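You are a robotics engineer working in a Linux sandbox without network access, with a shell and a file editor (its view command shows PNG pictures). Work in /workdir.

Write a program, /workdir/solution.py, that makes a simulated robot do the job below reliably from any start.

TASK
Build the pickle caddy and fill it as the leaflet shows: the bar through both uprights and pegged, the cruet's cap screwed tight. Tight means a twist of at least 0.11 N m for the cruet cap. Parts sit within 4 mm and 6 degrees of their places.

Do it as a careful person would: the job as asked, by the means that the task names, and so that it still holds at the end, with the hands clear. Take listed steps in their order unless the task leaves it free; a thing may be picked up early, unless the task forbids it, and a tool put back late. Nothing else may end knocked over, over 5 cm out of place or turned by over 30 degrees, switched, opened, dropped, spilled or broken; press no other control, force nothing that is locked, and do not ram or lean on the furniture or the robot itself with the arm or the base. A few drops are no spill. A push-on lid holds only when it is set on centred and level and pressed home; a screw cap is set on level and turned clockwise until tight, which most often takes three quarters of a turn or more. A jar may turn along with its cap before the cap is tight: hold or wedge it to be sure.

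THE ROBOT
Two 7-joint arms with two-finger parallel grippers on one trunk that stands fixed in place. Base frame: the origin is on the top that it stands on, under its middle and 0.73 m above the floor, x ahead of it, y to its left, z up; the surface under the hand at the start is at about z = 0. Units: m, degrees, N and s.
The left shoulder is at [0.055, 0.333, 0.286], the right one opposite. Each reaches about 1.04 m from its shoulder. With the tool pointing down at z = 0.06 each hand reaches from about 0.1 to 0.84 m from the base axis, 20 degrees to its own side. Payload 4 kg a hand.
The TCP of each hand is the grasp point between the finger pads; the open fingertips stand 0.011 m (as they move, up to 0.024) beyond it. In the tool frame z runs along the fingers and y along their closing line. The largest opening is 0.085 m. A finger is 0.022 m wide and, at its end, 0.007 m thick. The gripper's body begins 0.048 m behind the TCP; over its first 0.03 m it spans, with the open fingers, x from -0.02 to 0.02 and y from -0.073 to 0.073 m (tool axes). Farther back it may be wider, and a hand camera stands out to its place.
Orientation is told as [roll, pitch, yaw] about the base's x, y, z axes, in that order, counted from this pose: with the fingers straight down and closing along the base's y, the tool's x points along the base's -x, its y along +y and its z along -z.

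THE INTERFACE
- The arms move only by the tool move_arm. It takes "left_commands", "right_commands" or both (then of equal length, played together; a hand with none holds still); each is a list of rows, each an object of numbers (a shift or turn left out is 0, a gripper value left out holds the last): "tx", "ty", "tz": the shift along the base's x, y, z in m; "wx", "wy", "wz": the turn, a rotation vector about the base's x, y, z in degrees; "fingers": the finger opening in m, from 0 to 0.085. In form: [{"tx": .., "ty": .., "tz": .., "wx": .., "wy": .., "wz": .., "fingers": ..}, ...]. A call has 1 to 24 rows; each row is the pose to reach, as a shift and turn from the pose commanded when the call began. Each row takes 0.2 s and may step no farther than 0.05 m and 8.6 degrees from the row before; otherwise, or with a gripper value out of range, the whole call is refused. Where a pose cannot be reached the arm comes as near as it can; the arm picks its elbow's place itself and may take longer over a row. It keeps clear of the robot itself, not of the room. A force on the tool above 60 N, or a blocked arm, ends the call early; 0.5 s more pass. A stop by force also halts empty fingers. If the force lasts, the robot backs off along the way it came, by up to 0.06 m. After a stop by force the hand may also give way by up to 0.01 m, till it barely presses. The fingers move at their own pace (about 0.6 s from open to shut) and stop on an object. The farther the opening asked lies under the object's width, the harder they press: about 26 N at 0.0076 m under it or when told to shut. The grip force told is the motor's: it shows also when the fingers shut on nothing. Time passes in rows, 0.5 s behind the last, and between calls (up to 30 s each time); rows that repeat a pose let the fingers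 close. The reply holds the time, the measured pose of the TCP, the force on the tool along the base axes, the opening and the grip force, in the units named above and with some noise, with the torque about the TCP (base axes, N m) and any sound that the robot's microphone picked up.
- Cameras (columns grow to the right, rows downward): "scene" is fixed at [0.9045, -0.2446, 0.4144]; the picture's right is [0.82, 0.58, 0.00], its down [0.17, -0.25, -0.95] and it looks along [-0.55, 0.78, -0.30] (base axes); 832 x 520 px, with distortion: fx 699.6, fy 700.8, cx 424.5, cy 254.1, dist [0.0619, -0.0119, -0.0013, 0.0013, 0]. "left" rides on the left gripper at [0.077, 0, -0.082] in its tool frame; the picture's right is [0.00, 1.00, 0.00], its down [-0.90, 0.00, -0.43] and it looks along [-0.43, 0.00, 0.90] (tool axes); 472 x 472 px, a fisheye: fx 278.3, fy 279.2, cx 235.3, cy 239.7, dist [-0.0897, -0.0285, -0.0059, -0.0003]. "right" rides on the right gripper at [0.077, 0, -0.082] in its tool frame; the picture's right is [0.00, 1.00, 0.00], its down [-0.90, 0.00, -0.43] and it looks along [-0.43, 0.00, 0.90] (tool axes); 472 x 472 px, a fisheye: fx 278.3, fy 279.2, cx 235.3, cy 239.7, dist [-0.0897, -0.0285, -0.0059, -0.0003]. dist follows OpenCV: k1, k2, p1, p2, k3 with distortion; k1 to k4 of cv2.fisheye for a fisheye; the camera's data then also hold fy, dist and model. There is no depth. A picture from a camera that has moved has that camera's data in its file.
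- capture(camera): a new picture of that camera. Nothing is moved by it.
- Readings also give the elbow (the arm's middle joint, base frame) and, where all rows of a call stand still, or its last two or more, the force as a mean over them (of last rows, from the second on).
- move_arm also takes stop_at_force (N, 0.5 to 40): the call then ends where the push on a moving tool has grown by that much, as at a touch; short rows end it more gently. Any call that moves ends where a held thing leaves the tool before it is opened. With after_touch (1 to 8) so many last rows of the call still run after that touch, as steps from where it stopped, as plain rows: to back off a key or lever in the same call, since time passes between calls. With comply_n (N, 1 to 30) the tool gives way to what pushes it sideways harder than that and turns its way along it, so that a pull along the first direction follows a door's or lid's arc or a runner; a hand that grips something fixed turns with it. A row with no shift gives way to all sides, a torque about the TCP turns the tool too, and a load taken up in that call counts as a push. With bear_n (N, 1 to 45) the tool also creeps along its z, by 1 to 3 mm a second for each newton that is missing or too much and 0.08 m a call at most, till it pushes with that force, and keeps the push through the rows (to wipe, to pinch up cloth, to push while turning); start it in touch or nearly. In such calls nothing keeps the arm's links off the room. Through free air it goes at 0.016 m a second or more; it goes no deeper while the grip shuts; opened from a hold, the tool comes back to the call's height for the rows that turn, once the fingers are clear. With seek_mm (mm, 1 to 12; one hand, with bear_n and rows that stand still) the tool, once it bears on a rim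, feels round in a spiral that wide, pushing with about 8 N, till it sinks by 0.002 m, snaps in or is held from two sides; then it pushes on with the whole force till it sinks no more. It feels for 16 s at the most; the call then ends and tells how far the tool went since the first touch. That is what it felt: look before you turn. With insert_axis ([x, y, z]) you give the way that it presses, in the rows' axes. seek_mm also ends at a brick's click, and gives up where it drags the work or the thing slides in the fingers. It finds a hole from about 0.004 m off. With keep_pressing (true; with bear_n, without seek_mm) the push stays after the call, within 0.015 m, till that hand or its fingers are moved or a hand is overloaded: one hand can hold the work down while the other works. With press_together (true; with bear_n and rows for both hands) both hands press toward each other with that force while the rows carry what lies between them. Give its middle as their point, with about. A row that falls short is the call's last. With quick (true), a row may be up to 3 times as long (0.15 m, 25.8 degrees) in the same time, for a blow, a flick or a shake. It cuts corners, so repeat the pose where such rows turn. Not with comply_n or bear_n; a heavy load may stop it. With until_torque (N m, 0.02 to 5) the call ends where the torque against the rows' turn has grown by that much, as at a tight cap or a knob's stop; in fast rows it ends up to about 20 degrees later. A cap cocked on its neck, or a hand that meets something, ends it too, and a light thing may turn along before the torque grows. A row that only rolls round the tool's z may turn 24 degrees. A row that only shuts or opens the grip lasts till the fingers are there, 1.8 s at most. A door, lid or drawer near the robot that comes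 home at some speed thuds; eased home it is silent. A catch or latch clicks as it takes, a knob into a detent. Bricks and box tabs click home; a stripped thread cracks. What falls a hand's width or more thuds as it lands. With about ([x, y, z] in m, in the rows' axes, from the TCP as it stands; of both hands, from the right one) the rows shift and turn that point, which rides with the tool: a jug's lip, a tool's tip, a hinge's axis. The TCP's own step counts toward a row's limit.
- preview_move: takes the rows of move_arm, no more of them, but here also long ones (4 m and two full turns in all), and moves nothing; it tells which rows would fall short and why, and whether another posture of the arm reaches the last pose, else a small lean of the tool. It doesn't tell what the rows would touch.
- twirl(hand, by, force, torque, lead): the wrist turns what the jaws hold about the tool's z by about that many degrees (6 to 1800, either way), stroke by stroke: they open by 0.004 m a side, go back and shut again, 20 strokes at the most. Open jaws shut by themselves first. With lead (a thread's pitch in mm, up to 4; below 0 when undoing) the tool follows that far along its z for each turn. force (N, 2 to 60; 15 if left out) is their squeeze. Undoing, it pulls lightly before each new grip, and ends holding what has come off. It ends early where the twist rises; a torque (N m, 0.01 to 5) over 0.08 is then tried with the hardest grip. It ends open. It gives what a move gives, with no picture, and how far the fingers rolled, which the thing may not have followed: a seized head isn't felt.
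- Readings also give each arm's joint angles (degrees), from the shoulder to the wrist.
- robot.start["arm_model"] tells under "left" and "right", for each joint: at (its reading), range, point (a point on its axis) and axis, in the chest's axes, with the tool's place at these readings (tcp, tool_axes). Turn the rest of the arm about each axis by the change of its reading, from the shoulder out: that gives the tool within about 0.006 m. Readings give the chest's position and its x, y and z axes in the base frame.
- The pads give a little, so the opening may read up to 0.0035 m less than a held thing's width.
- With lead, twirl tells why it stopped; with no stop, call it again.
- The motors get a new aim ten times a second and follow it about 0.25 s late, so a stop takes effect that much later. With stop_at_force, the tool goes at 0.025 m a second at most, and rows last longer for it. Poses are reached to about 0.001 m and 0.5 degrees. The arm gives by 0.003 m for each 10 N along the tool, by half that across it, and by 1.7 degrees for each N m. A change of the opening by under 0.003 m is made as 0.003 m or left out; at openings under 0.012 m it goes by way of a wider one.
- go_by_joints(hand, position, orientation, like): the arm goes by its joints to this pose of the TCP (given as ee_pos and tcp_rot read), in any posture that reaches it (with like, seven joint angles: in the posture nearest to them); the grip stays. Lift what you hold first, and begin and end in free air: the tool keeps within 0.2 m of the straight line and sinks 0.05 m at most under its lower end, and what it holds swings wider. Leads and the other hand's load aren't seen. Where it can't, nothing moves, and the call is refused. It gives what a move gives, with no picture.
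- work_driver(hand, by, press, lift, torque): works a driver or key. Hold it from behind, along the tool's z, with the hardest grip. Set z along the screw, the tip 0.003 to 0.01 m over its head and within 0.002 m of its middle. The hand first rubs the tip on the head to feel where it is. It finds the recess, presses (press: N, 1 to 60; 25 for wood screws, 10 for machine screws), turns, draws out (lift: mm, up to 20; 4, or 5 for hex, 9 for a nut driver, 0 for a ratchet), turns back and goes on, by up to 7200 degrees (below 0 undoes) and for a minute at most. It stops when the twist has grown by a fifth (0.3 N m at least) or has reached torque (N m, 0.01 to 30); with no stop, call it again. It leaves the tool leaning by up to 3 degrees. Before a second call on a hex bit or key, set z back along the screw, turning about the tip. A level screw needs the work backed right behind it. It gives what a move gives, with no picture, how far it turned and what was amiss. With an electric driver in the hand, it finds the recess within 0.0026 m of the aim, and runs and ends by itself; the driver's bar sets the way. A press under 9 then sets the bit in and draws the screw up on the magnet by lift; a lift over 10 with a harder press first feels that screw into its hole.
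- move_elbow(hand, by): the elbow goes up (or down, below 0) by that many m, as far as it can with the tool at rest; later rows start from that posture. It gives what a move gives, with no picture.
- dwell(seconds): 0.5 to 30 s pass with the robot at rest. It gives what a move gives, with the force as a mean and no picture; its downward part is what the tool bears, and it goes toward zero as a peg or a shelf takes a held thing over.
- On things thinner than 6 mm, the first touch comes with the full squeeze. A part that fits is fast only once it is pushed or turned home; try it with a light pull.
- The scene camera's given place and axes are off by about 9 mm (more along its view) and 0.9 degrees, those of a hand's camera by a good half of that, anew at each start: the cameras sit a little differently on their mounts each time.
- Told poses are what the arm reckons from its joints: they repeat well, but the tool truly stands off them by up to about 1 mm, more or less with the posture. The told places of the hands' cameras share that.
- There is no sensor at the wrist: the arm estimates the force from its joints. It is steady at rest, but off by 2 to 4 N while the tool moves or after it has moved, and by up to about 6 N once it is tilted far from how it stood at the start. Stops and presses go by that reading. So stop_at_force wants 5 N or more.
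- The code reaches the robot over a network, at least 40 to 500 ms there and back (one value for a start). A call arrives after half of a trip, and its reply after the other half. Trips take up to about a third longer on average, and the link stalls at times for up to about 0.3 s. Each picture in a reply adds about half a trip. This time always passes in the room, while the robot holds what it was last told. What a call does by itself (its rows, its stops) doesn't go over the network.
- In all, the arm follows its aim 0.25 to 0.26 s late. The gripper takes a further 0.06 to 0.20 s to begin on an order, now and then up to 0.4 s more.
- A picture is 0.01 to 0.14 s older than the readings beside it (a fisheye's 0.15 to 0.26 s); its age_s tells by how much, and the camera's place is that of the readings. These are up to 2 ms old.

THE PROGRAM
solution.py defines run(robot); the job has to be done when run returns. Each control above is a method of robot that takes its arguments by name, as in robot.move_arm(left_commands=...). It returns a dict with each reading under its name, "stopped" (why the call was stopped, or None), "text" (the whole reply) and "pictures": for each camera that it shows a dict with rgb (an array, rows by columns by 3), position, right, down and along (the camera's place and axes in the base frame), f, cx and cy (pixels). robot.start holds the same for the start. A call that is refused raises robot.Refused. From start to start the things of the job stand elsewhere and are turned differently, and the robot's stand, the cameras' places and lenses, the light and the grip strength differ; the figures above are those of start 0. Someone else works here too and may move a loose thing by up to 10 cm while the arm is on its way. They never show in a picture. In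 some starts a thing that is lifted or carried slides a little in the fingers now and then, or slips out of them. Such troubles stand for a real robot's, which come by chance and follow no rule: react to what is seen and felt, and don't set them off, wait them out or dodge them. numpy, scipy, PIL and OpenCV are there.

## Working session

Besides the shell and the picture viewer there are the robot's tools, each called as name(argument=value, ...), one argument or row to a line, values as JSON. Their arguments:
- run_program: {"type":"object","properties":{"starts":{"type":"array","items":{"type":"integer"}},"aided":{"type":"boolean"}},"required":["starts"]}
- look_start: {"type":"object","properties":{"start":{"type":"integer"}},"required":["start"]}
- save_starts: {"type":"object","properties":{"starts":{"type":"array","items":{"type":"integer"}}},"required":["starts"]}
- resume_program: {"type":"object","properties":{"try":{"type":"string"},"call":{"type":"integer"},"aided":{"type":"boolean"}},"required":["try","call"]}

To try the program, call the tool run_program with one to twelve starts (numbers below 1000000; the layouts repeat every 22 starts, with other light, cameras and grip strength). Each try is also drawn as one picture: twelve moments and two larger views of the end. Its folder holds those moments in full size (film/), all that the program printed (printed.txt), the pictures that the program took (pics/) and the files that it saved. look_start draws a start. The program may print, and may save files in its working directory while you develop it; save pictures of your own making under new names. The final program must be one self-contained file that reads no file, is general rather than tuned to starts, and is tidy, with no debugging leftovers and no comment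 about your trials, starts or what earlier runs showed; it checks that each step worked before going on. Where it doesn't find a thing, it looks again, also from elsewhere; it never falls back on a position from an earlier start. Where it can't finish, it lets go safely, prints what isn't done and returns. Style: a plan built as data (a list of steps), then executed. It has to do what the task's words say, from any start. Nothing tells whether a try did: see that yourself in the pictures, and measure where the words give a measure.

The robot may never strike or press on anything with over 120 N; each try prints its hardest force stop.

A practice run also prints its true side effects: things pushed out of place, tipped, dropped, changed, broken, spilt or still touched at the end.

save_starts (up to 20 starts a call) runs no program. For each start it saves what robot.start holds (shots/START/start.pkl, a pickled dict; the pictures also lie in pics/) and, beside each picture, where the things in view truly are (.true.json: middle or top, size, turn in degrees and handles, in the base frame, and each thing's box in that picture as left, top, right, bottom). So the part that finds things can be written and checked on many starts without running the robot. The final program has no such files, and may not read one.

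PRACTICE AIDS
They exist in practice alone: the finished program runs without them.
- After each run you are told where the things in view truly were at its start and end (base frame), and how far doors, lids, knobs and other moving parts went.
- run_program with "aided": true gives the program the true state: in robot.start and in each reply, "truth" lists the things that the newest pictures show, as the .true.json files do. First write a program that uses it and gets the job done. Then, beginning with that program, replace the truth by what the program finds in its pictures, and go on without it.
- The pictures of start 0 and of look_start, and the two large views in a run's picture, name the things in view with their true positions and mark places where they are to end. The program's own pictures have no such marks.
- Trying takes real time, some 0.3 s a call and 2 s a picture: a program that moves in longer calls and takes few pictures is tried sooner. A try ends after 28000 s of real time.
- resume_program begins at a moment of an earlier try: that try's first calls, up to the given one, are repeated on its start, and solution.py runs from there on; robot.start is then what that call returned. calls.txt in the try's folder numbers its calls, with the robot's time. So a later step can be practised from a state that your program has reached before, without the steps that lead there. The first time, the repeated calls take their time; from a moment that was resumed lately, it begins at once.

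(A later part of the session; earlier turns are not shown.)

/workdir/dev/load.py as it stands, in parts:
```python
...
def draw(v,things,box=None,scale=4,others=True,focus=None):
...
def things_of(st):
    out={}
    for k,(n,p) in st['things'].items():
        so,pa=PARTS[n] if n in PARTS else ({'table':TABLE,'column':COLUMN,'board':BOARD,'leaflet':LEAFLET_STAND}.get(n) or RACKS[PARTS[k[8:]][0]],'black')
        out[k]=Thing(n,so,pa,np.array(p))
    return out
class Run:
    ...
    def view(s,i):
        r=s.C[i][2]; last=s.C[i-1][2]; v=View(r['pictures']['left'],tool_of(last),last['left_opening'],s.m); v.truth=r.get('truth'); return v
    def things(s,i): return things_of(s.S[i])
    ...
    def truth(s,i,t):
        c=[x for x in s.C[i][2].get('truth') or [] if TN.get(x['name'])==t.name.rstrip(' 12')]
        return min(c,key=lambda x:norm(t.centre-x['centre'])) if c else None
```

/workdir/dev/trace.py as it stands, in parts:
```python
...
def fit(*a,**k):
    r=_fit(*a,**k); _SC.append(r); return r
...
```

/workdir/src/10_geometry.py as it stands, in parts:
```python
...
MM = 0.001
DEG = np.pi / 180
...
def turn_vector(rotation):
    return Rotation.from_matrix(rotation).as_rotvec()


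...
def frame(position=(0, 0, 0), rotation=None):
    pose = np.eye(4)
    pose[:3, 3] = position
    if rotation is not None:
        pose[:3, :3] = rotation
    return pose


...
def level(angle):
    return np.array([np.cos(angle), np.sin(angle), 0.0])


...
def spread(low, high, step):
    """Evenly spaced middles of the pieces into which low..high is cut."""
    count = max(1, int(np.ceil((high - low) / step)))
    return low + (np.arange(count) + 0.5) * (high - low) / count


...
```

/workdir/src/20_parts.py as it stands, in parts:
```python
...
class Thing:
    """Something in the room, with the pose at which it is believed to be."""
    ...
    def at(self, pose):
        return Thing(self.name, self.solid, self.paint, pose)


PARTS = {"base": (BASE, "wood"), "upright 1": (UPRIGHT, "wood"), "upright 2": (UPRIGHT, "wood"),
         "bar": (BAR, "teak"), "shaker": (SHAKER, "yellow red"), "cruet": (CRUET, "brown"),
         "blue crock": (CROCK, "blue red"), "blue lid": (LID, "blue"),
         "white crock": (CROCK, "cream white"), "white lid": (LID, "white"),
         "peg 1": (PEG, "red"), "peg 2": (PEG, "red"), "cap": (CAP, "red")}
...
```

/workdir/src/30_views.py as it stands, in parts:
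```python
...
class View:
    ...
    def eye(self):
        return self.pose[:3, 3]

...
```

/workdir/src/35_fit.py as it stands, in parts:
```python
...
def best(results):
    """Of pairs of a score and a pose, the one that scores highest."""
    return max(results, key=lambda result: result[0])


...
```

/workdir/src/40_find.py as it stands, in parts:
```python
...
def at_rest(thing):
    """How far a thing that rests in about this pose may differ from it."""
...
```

```bash
cd /workdir; cat dev/trace.py; cat dev/load.py; head -c 6000 runs/028_start43/log.txt
```

```text
# ---- dev only: tracing
import pickle as _pk, time as _tm, traceback as _tb, os as _os
_TN={'caddy base':'base','white pickle crock':'white crock','blue pickle crock':'blue crock','soy cruet':'cruet','chilli shaker':'shaker','caddy upright':'upright','locking peg':'peg','carrying bar':'bar','white crock lid':'white lid','blue crock lid':'blue lid','cruet cap':'cap'}
def _r(v,k=1000,n=1): return '('+' '.join('%.*f'%(n,x*k) for x in v)+')'
class Rec:
    def __init__(s,robot):
        s.r=robot; s.start=robot.start; s.Refused=robot.Refused; s.f=open('log.txt','a'); s.p=open('calls.pkl','ab'); s.n=0; s.truth=[]; s.t=robot.start['t']; s.w=None; s.o=open('states.pkl','ab')
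        _pk.dump(('start',{},robot.start),s.p)
    def say(s,*a): print(*a,file=s.f,flush=True)
    def __getattr__(s,name):
        def call(**kw):
            s.n+=1
            try: r=getattr(s.r,name)(**kw)
            except s.Refused as e:
                s.say('#%d'%s.n,name,'REFUSED',e); _pk.dump((name,kw,str(e)),s.p); raise
            _pk.dump((name,kw,r),s.p); s.p.flush()
            if name=='capture':
                s.truth=r.get('truth') or []
                _pk.dump((s.n,_state(s.w)),s.o); s.o.flush()
            opt=' '.join('%s=%s'%(k[:6],np.round(v,3).tolist()) for k,v in kw.items() if not k.endswith('commands') and not isinstance(v,str) and k!='insert_axis')
            rows=kw.get('left_commands') or kw.get('right_commands') or []
            extra=[l for l in r['text'].split('\n') if l.strip() and not l.startswith(('left_','right_','t:','chest','left joints','right joints'))]
            if 'left_ee_pos' in r:
                s.t=r['t']; h='right' if 'right_commands' in kw else 'left'; extra=[l for l in extra if not l.startswith('stops so')]
                s.say('  #%d'%s.n,name[:4]+' R'*(h=='right'),len(rows),opt,'t%.0f'%r['t'],_r(r[h+'_ee_pos']),_r(r[h+'_tcp_rot'],1),'F'+_r(r[h+'_wrist_force'],1),'T'+_r(r[h+'_torque'],1,2),'op%.1f'%(r[h+'_opening']*1000),_r(r[h+'_joint angles'],1,0),extra or '')
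            else: s.say('  #%d'%s.n,name[:4])
            return r
        return call
    def vs(s,t):
        if t.pose is None: return t.name+' none'
        out='%s %s T%.1f'%(t.name,_r(t.centre),tilt_of(t.pose)/DEG)
        c=[x for x in s.truth if _TN.get(x['name'])==t.name.rstrip(' 12')]
        if c:
            x=min(c,key=lambda x:norm(t.centre-x['centre']))
            out+=' err%s trueT%d'%(_r(t.centre-x['centre']),x['tilt'])
            if not t.solid.round: out+=' yawerr%.1f'%(wrap(2*(heading(t.pose[:3,0])-x['yaw']*DEG))/2/DEG)
        return out
def _state(w):
    return dict(things={k:(t.name,t.pose) for k,t in w.things.items()},seats=w.seats,mount=w.mount.offset,taken_from=w.taken_from,load=w.load and w.load.name,grip=w.grip and tuple(w.grip.__dict__.values()),in_hand=w.in_hand)
def _restore(w,st):
    w.helper.arm.note(w.robot.start)
    for k,(n,p) in st['things'].items():
        so,pa=PARTS[n] if n in PARTS else ({'table':TABLE,'column':COLUMN,'board':BOARD,'leaflet':LEAFLET_STAND}.get(n) or RACKS[PARTS[k[8:]][0]],'black')
        w.things[k]=Thing(n,so,pa,np.array(p))
    w.seats={k:np.array(v) for k,v in st['seats'].items()}; w.mount.offset=np.array(st['mount'])
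    w.taken_from=st.get('taken_from'); w.as_taken=st['in_hand'] and np.array(st['in_hand'])
    w.load=st['load'] and w.things[st['load']]; w.grip=st['grip'] and Grip(*st['grip']); w.in_hand=None if st['in_hand'] is None else np.array(st['in_hand'])
_SC=[]
_fit=fit
def fit(*a,**k):
    r=_fit(*a,**k); _SC.append(r); return r
def _wrap(name,after=None,before=None):
    meth=hasattr(Worker,name); f=getattr(Worker,name) if meth else globals()[name]
    def g(w,*a,**k):
        R=w.robot; t0=_tm.process_time(); n0=len(_SC)
        if before: R.say(name.upper(),before(w,R,*a))
        r=f(w,*a,**k)
        if after: R.say(name.upper(),after(w,R,r,*a),'sc'+_r(_SC[n0:][-6:],100,0),'cpu%.0f'%(_tm.process_time()-t0))
        return r
    if meth: setattr(Worker,name,g)
    else: globals()[name]=g
_wrap('survey',lambda w,R,r:'\n    '.join(R.vs(t) for t in w.things.values() if t.name in PARTS or t.name in('table','leaflet','board')))
_wrap('locate',lambda w,R,r,t,v:'%.2f '%r+R.vs(t))
_wrap('take',lambda w,R,r,t,h,v:R.vs(t),lambda w,R,t,h,v:'%s cost%.1f grip%s tilt%.0f roll%.0f>%.0f'%(t.name,h.cost,np.round(h.grip.point).tolist(),180-tilt_of(h.take)/DEG,polar(h.take)[3]/DEG,polar(h.leave)[3]/DEG))
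_wrap('see_base',lambda w,R,r,v:R.vs(w.base))
_wrap('see_load',lambda w,R,r,v:'%s slide%.1f '%(r,w.slide*1000)+R.vs(w.load)+' inhand'+_r(w.in_hand[:3,3])+_r(w.in_hand[:3,2],57.3))
_wrap('see_bar',lambda w,R,r,v:R.vs(w.things['bar'])+' seat'+_r(w.seats['bar'][:3,3]))
_wrap('find_resting_bar',lambda w,R,r:R.vs(w.things['bar'])+' seat'+_r(w.seats['bar'][:3,3]))
_wrap('insert',lambda w,R,r,s:'height %.1f'%((w.load.pose[2,3]-s.seat(w)[2,3])*1000))
_wrap('is_seated',lambda w,R,r,s,v:str(r)+' '+R.vs(w.things[s.part]))
_wrap('find_base',None,lambda w,R:'')
_wrap('turn_cap',lambda w,R,r,s,a,*b:'twist %.3f angle %.0f '%(r,a/DEG)+str([(x['yaw'],x['centre'][2],x['tilt']) for x in R.truth if x['name'] in('cruet cap','soy cruet')]))
_wrap('enter_window',lambda w,R,r,d,f:'%s tip %.1f'%(r,tip_place(w,d)*1000))
_wrap('slide_bar',lambda w,R,r,d,f:'tip %.1f '%(tip_place(w,d)*1000)+R.vs(w.load))
_wrap('get_help',lambda w,R,r,t:str(r)+' '+R.vs(t))
_wrap('set_right',None,lambda w,R,t,v,*a:t.name)
_wrap('recover',None,lambda w,R:'')
_wrap('find_strays',None,lambda w,R:str(w.strays))
_carry_out=carry_out
def carry_out(w,step,*a):
    R=w.robot; R.say('==== STEP',step.part,'call',R.n,'t%.0f'%R.t); _pk.dump((('step',step.part,R.n),_state(w)),R.o); R.o.flush()
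    ok=_carry_out(w,step,*a); R.say('==== DONE' if ok else '==== FAILED',step.part,'t%.0f'%R.t); return ok
_init=Worker.__init__
def _init2(w,robot): _init(w,robot); robot.w=w
Worker.__init__=_init2
_Tinit=Trouble.__init__
_ROBOT=[]
def _Tinit2(e,m): _Tinit(e,m); _ROBOT and _ROBOT[0].say('!!!! TROUBLE',m)
Trouble.__init__=_Tinit2
_run=run
def _main(robot): _run(robot)
def run(robot):
    robot=Rec(robot); _ROBOT.append(robot)
    try: _main(robot)
    except Exception: robot.say(_tb.format_exc()); print(_tb.format_exc()[-600:])
    if robot.w: _pk.dump((('step','end',robot.n),_state(robot.w)),robot.o); robot.o.flush()
import glob,pickle,sys,json,time,os
sys.path.insert(0,'/workdir/dev')
from v import sheet,grid
exec(''.join(open(f).read() for f in sorted(glob.glob('/workdir/src/[0-9]*.py'))))
def tool_of(r,side='left'):
    return frame(r[side+'_ee_pos'],Rotation.from_euler('xyz',r[side+'_tcp_rot'],degrees=True).as_matrix()@np.diag([-1.,1,-1]))
TN={'caddy base':'base','white pickle crock':'white crock','blue pickle crock':'blue crock','soy cruet':'cruet','chilli shaker':'shaker','caddy upright':'upright','locking peg':'peg','carrying bar':'bar','white crock lid':'white lid','blue crock lid':'blue lid','cruet cap':'cap','pickle caddy leaflet':'leaflet','black board':'board'}
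def truths(lists):
    T={}
    for L in lists:
        for t in L or []:
            if t['name'] in TN: T[(TN[t['name']],round(t['centre'][1],1) if TN[t['name']] in('upright','peg') else 0)]=t
    out={}
    for (n,_),t in sorted(T.items()):
        if n in('upright','peg'): n=n+(' 2' if n+' 1' in out else ' 1')
        out[n]=t
    return out
def true_thing(n,t):
    s,p=PARTS[n]; R=turn(Z*t['yaw']*DEG)
    return Thing(n,s,p,frame(np.array(t['centre'])-R@s.middle,R))
def survey_data(s):
    d=pickle.load(open(glob.glob(f'/workdir/runs/007_start{s}/log.pkl')[0],'rb')); m=Mount()
    V=[View(l['pic'],tool_of(l['read']),l['read']['left_opening'],m) for l in d['log']]
    return V,m,truths([d['start']['truth']]+[l['truth'] for l in d['log']])
SURV=[1,2,3,4,6,7,9,10,11,12,13,17]
def draw(v,things,box=None,scale=4,others=True,focus=None):
    im=cv2.resize(v.rgb,None,fx=scale,fy=scale,interpolation=cv2.INTER_CUBIC)
    for t in things:
        o=Outline(v,t,[x for x in things if x is not t] if others else [])
        if len(o):
            for p,r in zip(v.pixels(carry(t.pose,o.points)),o.rim): cv2.circle(im,tuple(np.rint((p+0.5)*scale-0.5).astype(int)),1,(0,255,0) if r else (0,255,255),-1)
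    if box:
        c=v.pixels(things[0].centre if focus is None else focus)*scale; h=box*scale//2
        im=cv2.copyMakeBorder(im,2*h,2*h,2*h,2*h,0); c=np.clip(c,-h,472*scale+h).astype(int)+2*h
        im=im[c[1]-h:c[1]+h,c[0]-h:c[0]+h]
    return im
def calls(run):
    f=open(sorted(glob.glob(f'/workdir/runs/{run}*/calls.pkl'))[0],'rb'); out=[]
    while True:
        try: out.append(pickle.load(f))
        except Exception: return out
def run_views(run,m=None,cam='left'):
    m=m or Mount(); V={}; last=None
    for i,(n,kw,r) in enumerate(calls(run)):
        if isinstance(r,str): continue
        if 'left_ee_pos' in r: last=r
        if n=='capture' and kw['camera']==cam:
            V[i]=View(r['pictures'][cam],tool_of(last,cam),last[cam+'_opening'],m); V[i].truth=r.get('truth')
    return V,m
def states(run):
    f=open(sorted(glob.glob(f'/workdir/runs/{run}*/states.pkl'))[0],'rb'); out={}
    while True:
        try: k,v=pickle.load(f); out[k]=v
        except EOFError: return out
def things_of(st):
    out={}
    for k,(n,p) in st['things'].items():
        so,pa=PARTS[n] if n in PARTS else ({'table':TABLE,'column':COLUMN,'board':BOARD,'leaflet':LEAFLET_STAND}.get(n) or RACKS[PARTS[k[8:]][0]],'black')
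        out[k]=Thing(n,so,pa,np.array(p))
    return out
class Run:
    def __init__(s,run):
        s.C=calls(run); s.S=states(run); s.m=Mount(); s.caps=[i for i,c in enumerate(s.C) if c[0]=='capture']; s.m.offset=s.S[s.caps[-1]]['mount']
    def view(s,i):
        r=s.C[i][2]; last=s.C[i-1][2]; v=View(r['pictures']['left'],tool_of(last),last['left_opening'],s.m); v.truth=r.get('truth'); return v
    def things(s,i): return things_of(s.S[i])
    def after(s,i): return things_of(s.S[s.caps[min(s.caps.index(i)+1,len(s.caps)-1)]])
    def truth(s,i,t):
        c=[x for x in s.C[i][2].get('truth') or [] if TN.get(x['name'])==t.name.rstrip(' 12')]
        return min(c,key=lambda x:norm(t.centre-x['centre'])) if c else None
  #1 move R 7  t3 (400.3 -219.3 329.9) (0.0 0.0 0.1) F(0.2 0.9 -1.7) T(0.01 0.03 -0.07) op85.1 (24 7 6 95 -1 78 163) 
  #2 move 1  t4 (367.7 470.5 327.5) (0.0 0.0 0.0) F(0.0 0.2 0.1) T(-0.01 0.02 -0.01) op85.1 (-4 4 22 99 -2 78 -153) 
  #3 move 11  t7 (299.2 850.1 279.9) (-0.1 0.0 -9.9) F(0.2 -2.4 0.5) T(0.37 -0.01 0.18) op85.1 (-52 40 29 58 -18 87 -94) 
  #4 dwel 0 second=0.5 t8 (299.5 849.7 280.2) (-0.1 0.0 -9.9) F(-0.2 -2.1 0.3) T(0.34 -0.03 0.20) op85.1 (-52 39 29 58 -18 87 -94) 
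  #5 capt
  #6 move 7  t10 (329.6 620.1 279.7) (-0.1 0.2 -20.3) F(-0.1 -0.6 1.5) T(0.11 -0.01 0.05) op85.1 (-27 14 26 96 -6 71 -106) 
  #7 dwel 0 second=0.5 t11 (329.7 620.7 279.5) (-0.1 0.2 -20.2) F(-0.2 -0.6 1.2) T(0.10 -0.05 0.07) op85.1 (-27 14 26 96 -6 71 -106) 
  #8 capt
  #9 move 11  t14 (330.4 399.4 280.4) (0.3 0.0 -89.9) F(0.0 -1.3 0.6) T(0.08 -0.02 -0.03) op85.1 (-8 -2 7 114 0 68 -76) 
  #10 dwel 0 second=0.5 t15 (330.4 399.7 280.1) (0.2 -0.1 -89.8) F(-0.2 -1.2 0.6) T(0.06 -0.04 -0.03) op85.1 (-8 -2 7 114 0 68 -76) 
  #11 capt
  #12 move 6  t17 (339.8 219.6 280.3) (-0.2 -0.1 -110.2) F(0.1 -0.4 1.5) T(0.01 0.07 0.02) op85.1 (10 2 -11 110 0 68 -91) 
  #13 dwel 0 second=0.5 t18 (339.9 220.0 280.3) (-0.2 -0.2 -110.1) F(0.1 -0.3 1.5) T(0.00 0.06 0.04) op85.1 (10 2 -11 110 0 68 -91) 
  #14 capt
  #15 move 11  t22 (370.4 400.4 280.1) (0.3 -0.2 179.8) F(0.3 -1.7 2.8) T(0.25 0.03 0.14) op85.1 (-11 4 3 108 -0 69 14) 
  #16 dwel 0 second=0.5 t23 (370.6 400.1 280.3) (0.2 -0.2 179.8) F(0.4 -1.7 2.7) T(0.24 0.05 0.13) op85.1 (-11 4 3 108 -0 69 14) 
  #17 capt
  #18 move 8  t25 (359.8 640.0 279.4) (0.1 0.1 -179.7) F(-1.2 0.0 3.5) T(-0.12 0.02 0.10) op85.1 (-35 18 15 90 -5 72 51) 
  #19 dwel 0 second=0.5 t26 (359.9 639.6 279.8) (0.0 0.1 -179.7) F(-1.2 -0.2 3.5) T(-0.13 0.01 0.11) op85.1 (-35 18 15 90 -5 72 51) 
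  #20 capt
  #21 move 6  t28 (339.3 860.3 280.0) (0.0 0.3 179.8) F(-0.9 -0.6 1.1) T(0.01 0.14 0.01) op85.1 (-56 43 16 49 -11 89 68) 
  #22 dwel 0 second=0.5 t29 (339.7 860.4 279.6) (-0.1 0.3 179.8) F(-0.7 -0.7 1.1) T(0.07 0.20 0.01) op85.1 (-56 43 16 49 -11 89 68) 
  #23 capt
  #24 move 12  t33 (280.1 950.1 260.2) (-2.8 -14.8 100.5) F(-0.7 1.9 1.4) T(-0.40 -0.01 -0.11) op85.1 (-68 40 0 58 6 67 146) 
  #25 dwel 0 second=0.5 t34 (280.2 950.0 260.3) (-2.8 -14.8 100.6) F(-0.7 2.0 1.3) T(-0.42 -0.03 -0.12) op85.1 (-68 40 0 58 6 67 146) 
  #26 capt
  #27 move 10  t42 (371.2 609.2 244.1) (0.1 -0.1 104.4) F(-0.3 1.0 1.5) T(-0.33 0.03 0.02) op85.1 (-46 19 -5 96 2 65 116) 
  #28 dwel 0 second=0.5 t43 (371.3 609.5 243.7) (0.2 -0.1 104.4) F(-0.4 1.0 1.7) T(-0.35 0.01 0.04) op85.1 (-46 19 -5 96 2 65 116) 
  #29 capt
  #30 move 16  t47 (340.9 536.0 244.2) (0.0 0.1 -150.2) F(-1.6 0.0 1.1) T(-0.07 -0.12 0.19) op85.1 (-28 9 10 109 -2 62 9) 
  #31 dwel 0 second=0.5 t48 (341.0 536.1 244.0) (0.0 0.1 -150.3) F(-1.7 0.0 1.0) T(-0.08 -0.12 0.20) op85.1 (-28 10 10 109 -2 62 9) 
  #32 capt
  #33 move 16  t52 (419.7 526.0 244.8) (0.0 0.2 -45.1) F(-0.1 -0.2 1.9) T(0.00 0.00 0.16) op85.1 (-10 18 25 98 -8 65 -98) 
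  #34 dwel 0 second=0.5 t53 (419.7 526.0 244.8) (0.1 0.2 -45.2) F(-0.1 -0.2 1.9) T(-0.02 0.02 0.15) op85.1 (-10 18 25 98 -8 65 -98) 
  #35 capt
SURVEY table (-936.4 0.0 -15.0) T0.0
    board (364.6 557.4 6.0) T0.0
    base (386.2 553.9 24.0) T0.0 err(-3.8 3.9 0.0) trueT0 yawerr-0.6
    leaflet (11.3 654.7 76.8) T54.0
    upright 1 (434.4 353.5 84.6) T0.4 err(-5.6 3.5 -0.4) trueT0 yawerr-2.1
    upright 2 (438.5 750.6 85.0) T1.1 err(-1.5 0.6 -0.0) trueT0 yawerr-2.8
    bar (255.1 548.8 20.0) T90.0 err(-4.9 -1.2 -0.0) trueT0 yawerr-0.2
    shaker (511.1 900.2 52.0) T0.0 err(-0.9 6.2 -0.0) trueT0
    cruet (581.0 319.1 37.0) T0.0 err(107.0 152.1 0.0) trueT0
    blue lid (533.8 809.8 18.2) T11.2 err(245.8 30.8 -6.8) trueT0
    blue crock (532.6 805.3 32.0) T25.7 err(-8.4 2.3 -1.0) trueT18
    white crock (338.5 347.6 38.0) T0.0 err(-8.5 0.6 0.0) trueT0
    white lid (369.3 244.9 25.0) T0.0 err(-8.7 0.9 0.0) trueT0
    cap (216.5 281.9 26.0) T0.0 err(-8.5 0.9 0.0) trueT0
    peg 1 (469.1 846.7 38.0) T0.1 err(-0.9 6.7 -0.0) trueT0 yawerr-1.2
    peg 2 (457.6 265.9 38.0) T0.1 err(-12.4 5.9 0.0) trueT0 yawerr14.6 sc(21 17 15 19 18 48) cpu34
==== STEP upright 1 call 35 t53
FIND_STRAYS set()
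  #36 move 7  t84 (434.2 352.9 224.0) (-0.2 0.0 -89.7) F(-0.1 1.1 1.4) T(-0.16 0.02 0.01) op85.1 (5 14 11 106 -3 60 -83) 
  #37 dwel 0 second=0.5 t85 (434.1 353.4 223.8) (-0.2 -0.1 -89.7) F(0.0 1.1 1.3) T(-0.14 0.01 0.01) op85.1 (5 14 11 106 -3 60 -83) 
  #38 capt
  #39 move 14  t89 (434.5 353.1 225.1) (0.1 -0.4 169.9) F(-2.2 -1.4 1.3) T(0.16 -0.05 0.13) op85.1 (-8 15 -6 106 2 60 12) 
  #40 dwel 0 second=0.5 t90 (434.5 353.1 225.0) (0.1 -0.4 170.0) F(-2.2 -1.5 1.3) T(0.18 -0.08 0.10) op85.1 (-8 15 -6 106 2 60 12) 
  #41 capt
LOCATE 0.50 upright 1 (436.5 356.4 84.9) T0.4 err(-3.5 6.4 -0.1) trueT0 yawerr0.5 sc(44 35 20 25 42 33) cpu5
TAKE upright 1 cost0.6 grip[0, 0, 125] tilt0 roll-87>-67
  #42 move 14  t99 (436.7 356.9 186.8) (0.0 0.0 -89.6) F(-0.9 -0.6 1.7) T(0.08 -0.18 0.24) op74.4 (6 18 14 110 -5 53 -81) 
  #43 dwel 0 second=0.5 t100 (436.7 357.0 187.1) (0.0 0.0 -89.7) F(-0.9 -0.6 1.7) T(0.09 -0.18 0.22) op74.4 (6 18 14 110 -5 53 -80) 
  #44 capt
  #45 move 1  t101 (437.1 357.2 175.3) (-0.3 -0.4 -90.2) F(-1.2 -0.1 1.8) T(0.06 -0.23 0.18) op74.4 (6 19 13 111 -6 51 -79) 
  #46 move 8 stop_a=8 t103 (436.9 357.2 136.7) (-0.3 -0.4 -90.2) F(0.5 0.1 0.8) T(-0.05 0.06 0.26) op74.4 (5 23 13 114 -8 44 -78) 
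  #47 move 1  t104 (437.1 357.2 136.8) (-0.2 -0.4 -90.2) F(0.7 -0.1 0.9) T(-0.03 0.04 0.26) op56.2 (5 23 13 114 -8 44 -78) 
TAKE upright 1 (436.7 356.4 84.6) T0.5 err(-3.3 6.4 -0.4) trueT0 yawerr-0.1 sc(42 46) cpu0
  #48 move 4  t106 (437.1 357.0 161.3) (-0.2 -0.4 -90.2) F(-0.4 -0.3 -0.8) T(-0.08 -0.02 0.11) op55.9 (6 20 13 112 -6 48 -79) 
  #49 move 9  t108 (384.8 466.2 182.5) (-0.2 -0.4 -90.7) F(0.2 -0.9 0.5) T(0.25 0.19 0.03) op55.9 (-9 15 18 115 -6 51 -59) 
  #50 dwel 0 second=0.5 t109 (384.8 466.3 182.5) (-0.2 -0.4 -90.7) F(0.2 -0.9 0.6) T(0.25 0.
```

```bash
cd /workdir/dev; export OMP_NUM_THREADS=1 OPENBLAS_NUM_THREADS=1; cat > t16.py <<'E'
from load import *
import sys
run=sys.argv[1]
R=Run(run)
m=R.m.offset
print('mount',np.round(m[:3,3]/MM,1),np.round(turn_vector(m[:3,:3])/DEG,2))
T=R.things(R.caps[11])
ims=[]
for c in R.caps[8:11]:
    v=R.view(c)
    ims.append(draw(v,[T['base']],scale=2))
cv2.imwrite('/tmp/a.png',np.hstack(ims)[...,::-1])
E
python3 t16.py 028_start43; for s in 37 38 39 40 41 42 47 51 55 56 57; do python3 - <<E
from load import *
R=Run('028_start$s'); m=R.m.offset
print($s,'mount',np.round(m[:3,3]/MM,1),np.round(turn_vector(m[:3,:3])/DEG,2))
E
done
```

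```text
mount [ 3.3 -0.6  2.2] [0.84 0.34 0.78]
37 mount [ 5.1 -2.3  2.1] [-0.04  0.03  0.91]
38 mount [ 1.4 -1.4  4.9] [-0.59  0.12 -0.11]
39 mount [-2.5  1.   5.7] [ 0.28 -0.15 -0.29]
40 mount [ 0.   0.9 -1.5] [-0.28 -0.27 -0.42]
41 mount [6.  2.6 0.9] [-0.18  0.26  0.26]
42 mount [-4.6  1.1  4. ] [-0.06  0.35  0.58]
47 mount [6.5 1.9 3.4] [ 0.31 -0.33 -0.08]
51 mount [0.2 7.1 2.5] [-0.39 -0.14 -0.5 ]
55 mount [-3.4  3.5  0.6] [ 0.11  0.26 -0.26]
56 mount [ 5.6  2.3 -3.2] [ 0.   -0.05 -0.11]
57 mount [-1.9  4.1  5.8] [ 0.3  -0.74 -0.14]
```

View /tmp/a.png

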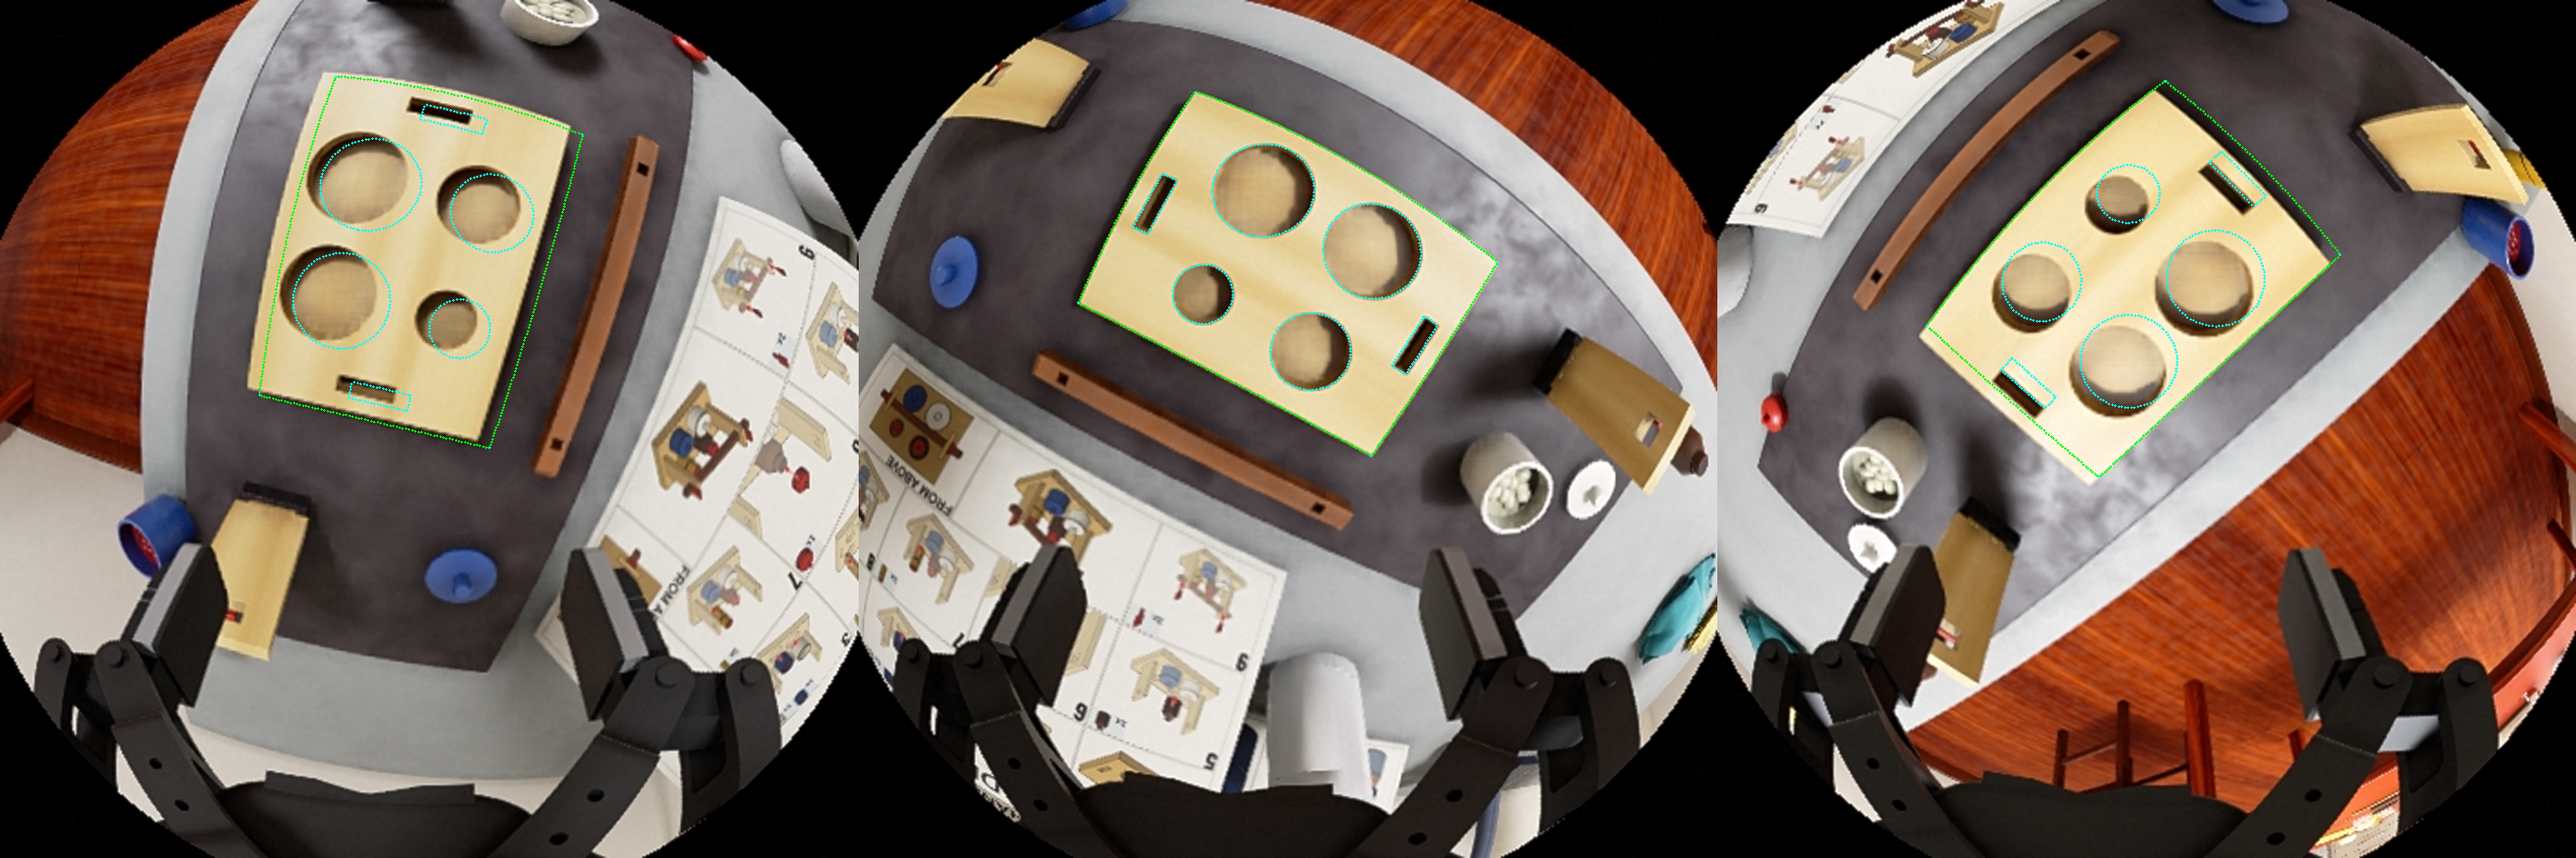

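```bash
cd /workdir/dev; export OMP_NUM_THREADS=1 OPENBLAS_NUM_THREADS=1; ls ../runs | tail -60 | tr '\n' ' '; cat > t17.py <<'E'
from load import *
import sys
def learn(base,views,mount,multi):
    def trial(shift):
        mount.offset, seen = frame(shift), base.at(base.pose)
        return fit(seen, views, at_rest(seen), (), (14, 10, 7, 5, 3, 2, 2), mount), (seen.pose, mount.offset)
    shifts=[np.zeros(3)]+([8*MM*level(w) for w in spread(0,2*np.pi,61*DEG)] if multi else [])
    res=[trial(s) for s in shifts]
    sc,(base.pose,mount.offset)=best(res)
    return [round(r[0],2) for r in res]
for d in sorted(glob.glob('/workdir/runs/'+sys.argv[1])):
    run=os.path.basename(d); R=Run(run); final=R.m.offset.copy(); R.m.offset=np.eye(4)
    V=[R.view(c) for c in R.caps[:11]]
    base=Thing('base',*PARTS['base']); base.pose=things_of(R.S[R.caps[8]])['base'].pose
    t0=time.time(); sc=learn(base,V[8:],R.m,True); m=R.m.offset
    tr=R.truth(R.caps[9],base)
    print(run,sc,'mount',np.round(m[:3,3]/MM,1),np.round(turn_vector(m[:3,:3])/DEG,2),'err',np.round((base.centre-tr['centre'])/MM,1),'t%.0f'%(time.time()-t0),flush=True)
E
python3 t17.py '028_start*'
```

```text
023_start1 023_start12 023_start13 023_start2 023_start3 023_start4 023_start5 023_start6 023_start7 023_start8 023_start9 024_start1 024_start10 024_start11 024_start12 024_start14 024_start16 024_start18 024_start3 024_start5 024_start6 024_start7 024_start8 025_start3 026_start11 026_start14 026_start15 026_start17 026_start19 026_start2 026_start20 026_start21 026_start24 026_start26 026_start5 026_start7 027_start23 027_start25 027_start27 027_start28 027_start29 027_start30 027_start31 027_start32 027_start33 027_start34 027_start35 027_start36 028_start37 028_start38 028_start39 028_start40 028_start41 028_start42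 028_start43 028_start47 028_start51 028_start55 028_start56 028_start57 028_start37 [np.float64(0.89), np.float64(0.89), np.float64(0.89), np.float64(0.5), np.float64(0.48), np.float64(0.89), np.float64(0.89)] mount [ 3.9 -1.9  2.5] [ 0.08  0.67 -0.21] err [-0.2 -0.3  0. ] t3
028_start38 [np.float64(0.81), np.float64(0.81), np.float64(0.81), np.float64(0.81), np.float64(0.81), np.float64(0.81), np.float64(0.81)] mount [ 1.  -1.1  5.1] [-0.51  0.27 -0.34] err [ 1.3 -0.   0. ] t3
028_start39 [np.float64(0.97), np.float64(0.97), np.float64(0.97), np.float64(0.97), np.float64(0.97), np.float64(0.97), np.float64(0.97)] mount [-2.8  0.2  6. ] [ 0.16 -0.28  0.18] err [ 0.7 -0.5  0. ] t4
028_start40 [np.float64(0.97), np.float64(0.97), np.float64(0.97), np.float64(0.97), np.float64(0.97), np.float64(0.97), np.float64(0.97)] mount [ 0.1  1.5 -0.8] [-0.12 -0.32 -0.34] err [ 0.3 -0.6 -0. ] t4
028_start41 [np.float64(0.97), np.float64(0.97), np.float64(0.97), np.float64(0.97), np.float64(0.64), np.float64(0.65), np.float64(0.97)] mount [6.2 2.6 1.3] [-0.14  0.24  0.14] err [ 0.2 -0.7 -0. ] t4
028_start42 [np.float64(0.89), np.float64(0.89), np.float64(0.89), np.float64(0.89), np.float64(0.89), np.float64(0.89), np.float64(0.89)] mount [-4.6  1.7  4.7] [0.1  0.29 0.7 ] err [-0.   0.8  0. ] t4
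028_start43 [np.float64(0.52), np.float64(0.94), np.float64(0.52), np.float64(0.51), np.float64(0.51), np.float64(0.52), np.float64(0.94)] mount [ 9.2 -2.6  2.2] [0.61 0.56 0.07] err [-0.2 -1.   0. ] t3
028_start47 [np.float64(0.88), np.float64(0.87), np.float64(0.87), np.float64(0.88), np.float64(0.88), np.float64(0.88), np.float64(0.88)] mount [6.1 2.2 3.6] [ 0.4  -0.19 -0.28] err [-0.5 -0.5 -0. ] t5
028_start51 [np.float64(0.94), np.float64(0.94), np.float64(0.94), np.float64(0.94), np.float64(0.53), np.float64(0.49), np.float64(0.53)] mount [0.4 7.6 3.2] [-0.25 -0.38  0.02] err [ 0.3  1.1 -0. ] t4
028_start55 [np.float64(0.91), np.float64(0.91), np.float64(0.91), np.float64(0.91), np.float64(0.91), np.float64(0.91), np.float64(0.91)] mount [-2.8  3.7  1. ] [0.18 0.02 0.03] err [-1.1  0.6 -0. ] t5
028_start56 [np.float64(0.93), np.float64(0.93), np.float64(0.93), np.float64(0.93), np.float64(0.93), np.float64(0.93), np.float64(0.93)] mount [ 5.5  3.1 -2.6] [ 0.17 -0.19  0.32] err [-0.2  0.2 -0. ] t4
028_start57 [np.float64(0.9), np.float64(0.9), np.float64(0.9), np.float64(0.9), np.float64(0.9), np.float64(0.9), np.float64(0.48)] mount [-2.   3.8  6.2] [ 0.28 -0.71 -0.2 ] err [0.7 0.1 0. ] t2
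```

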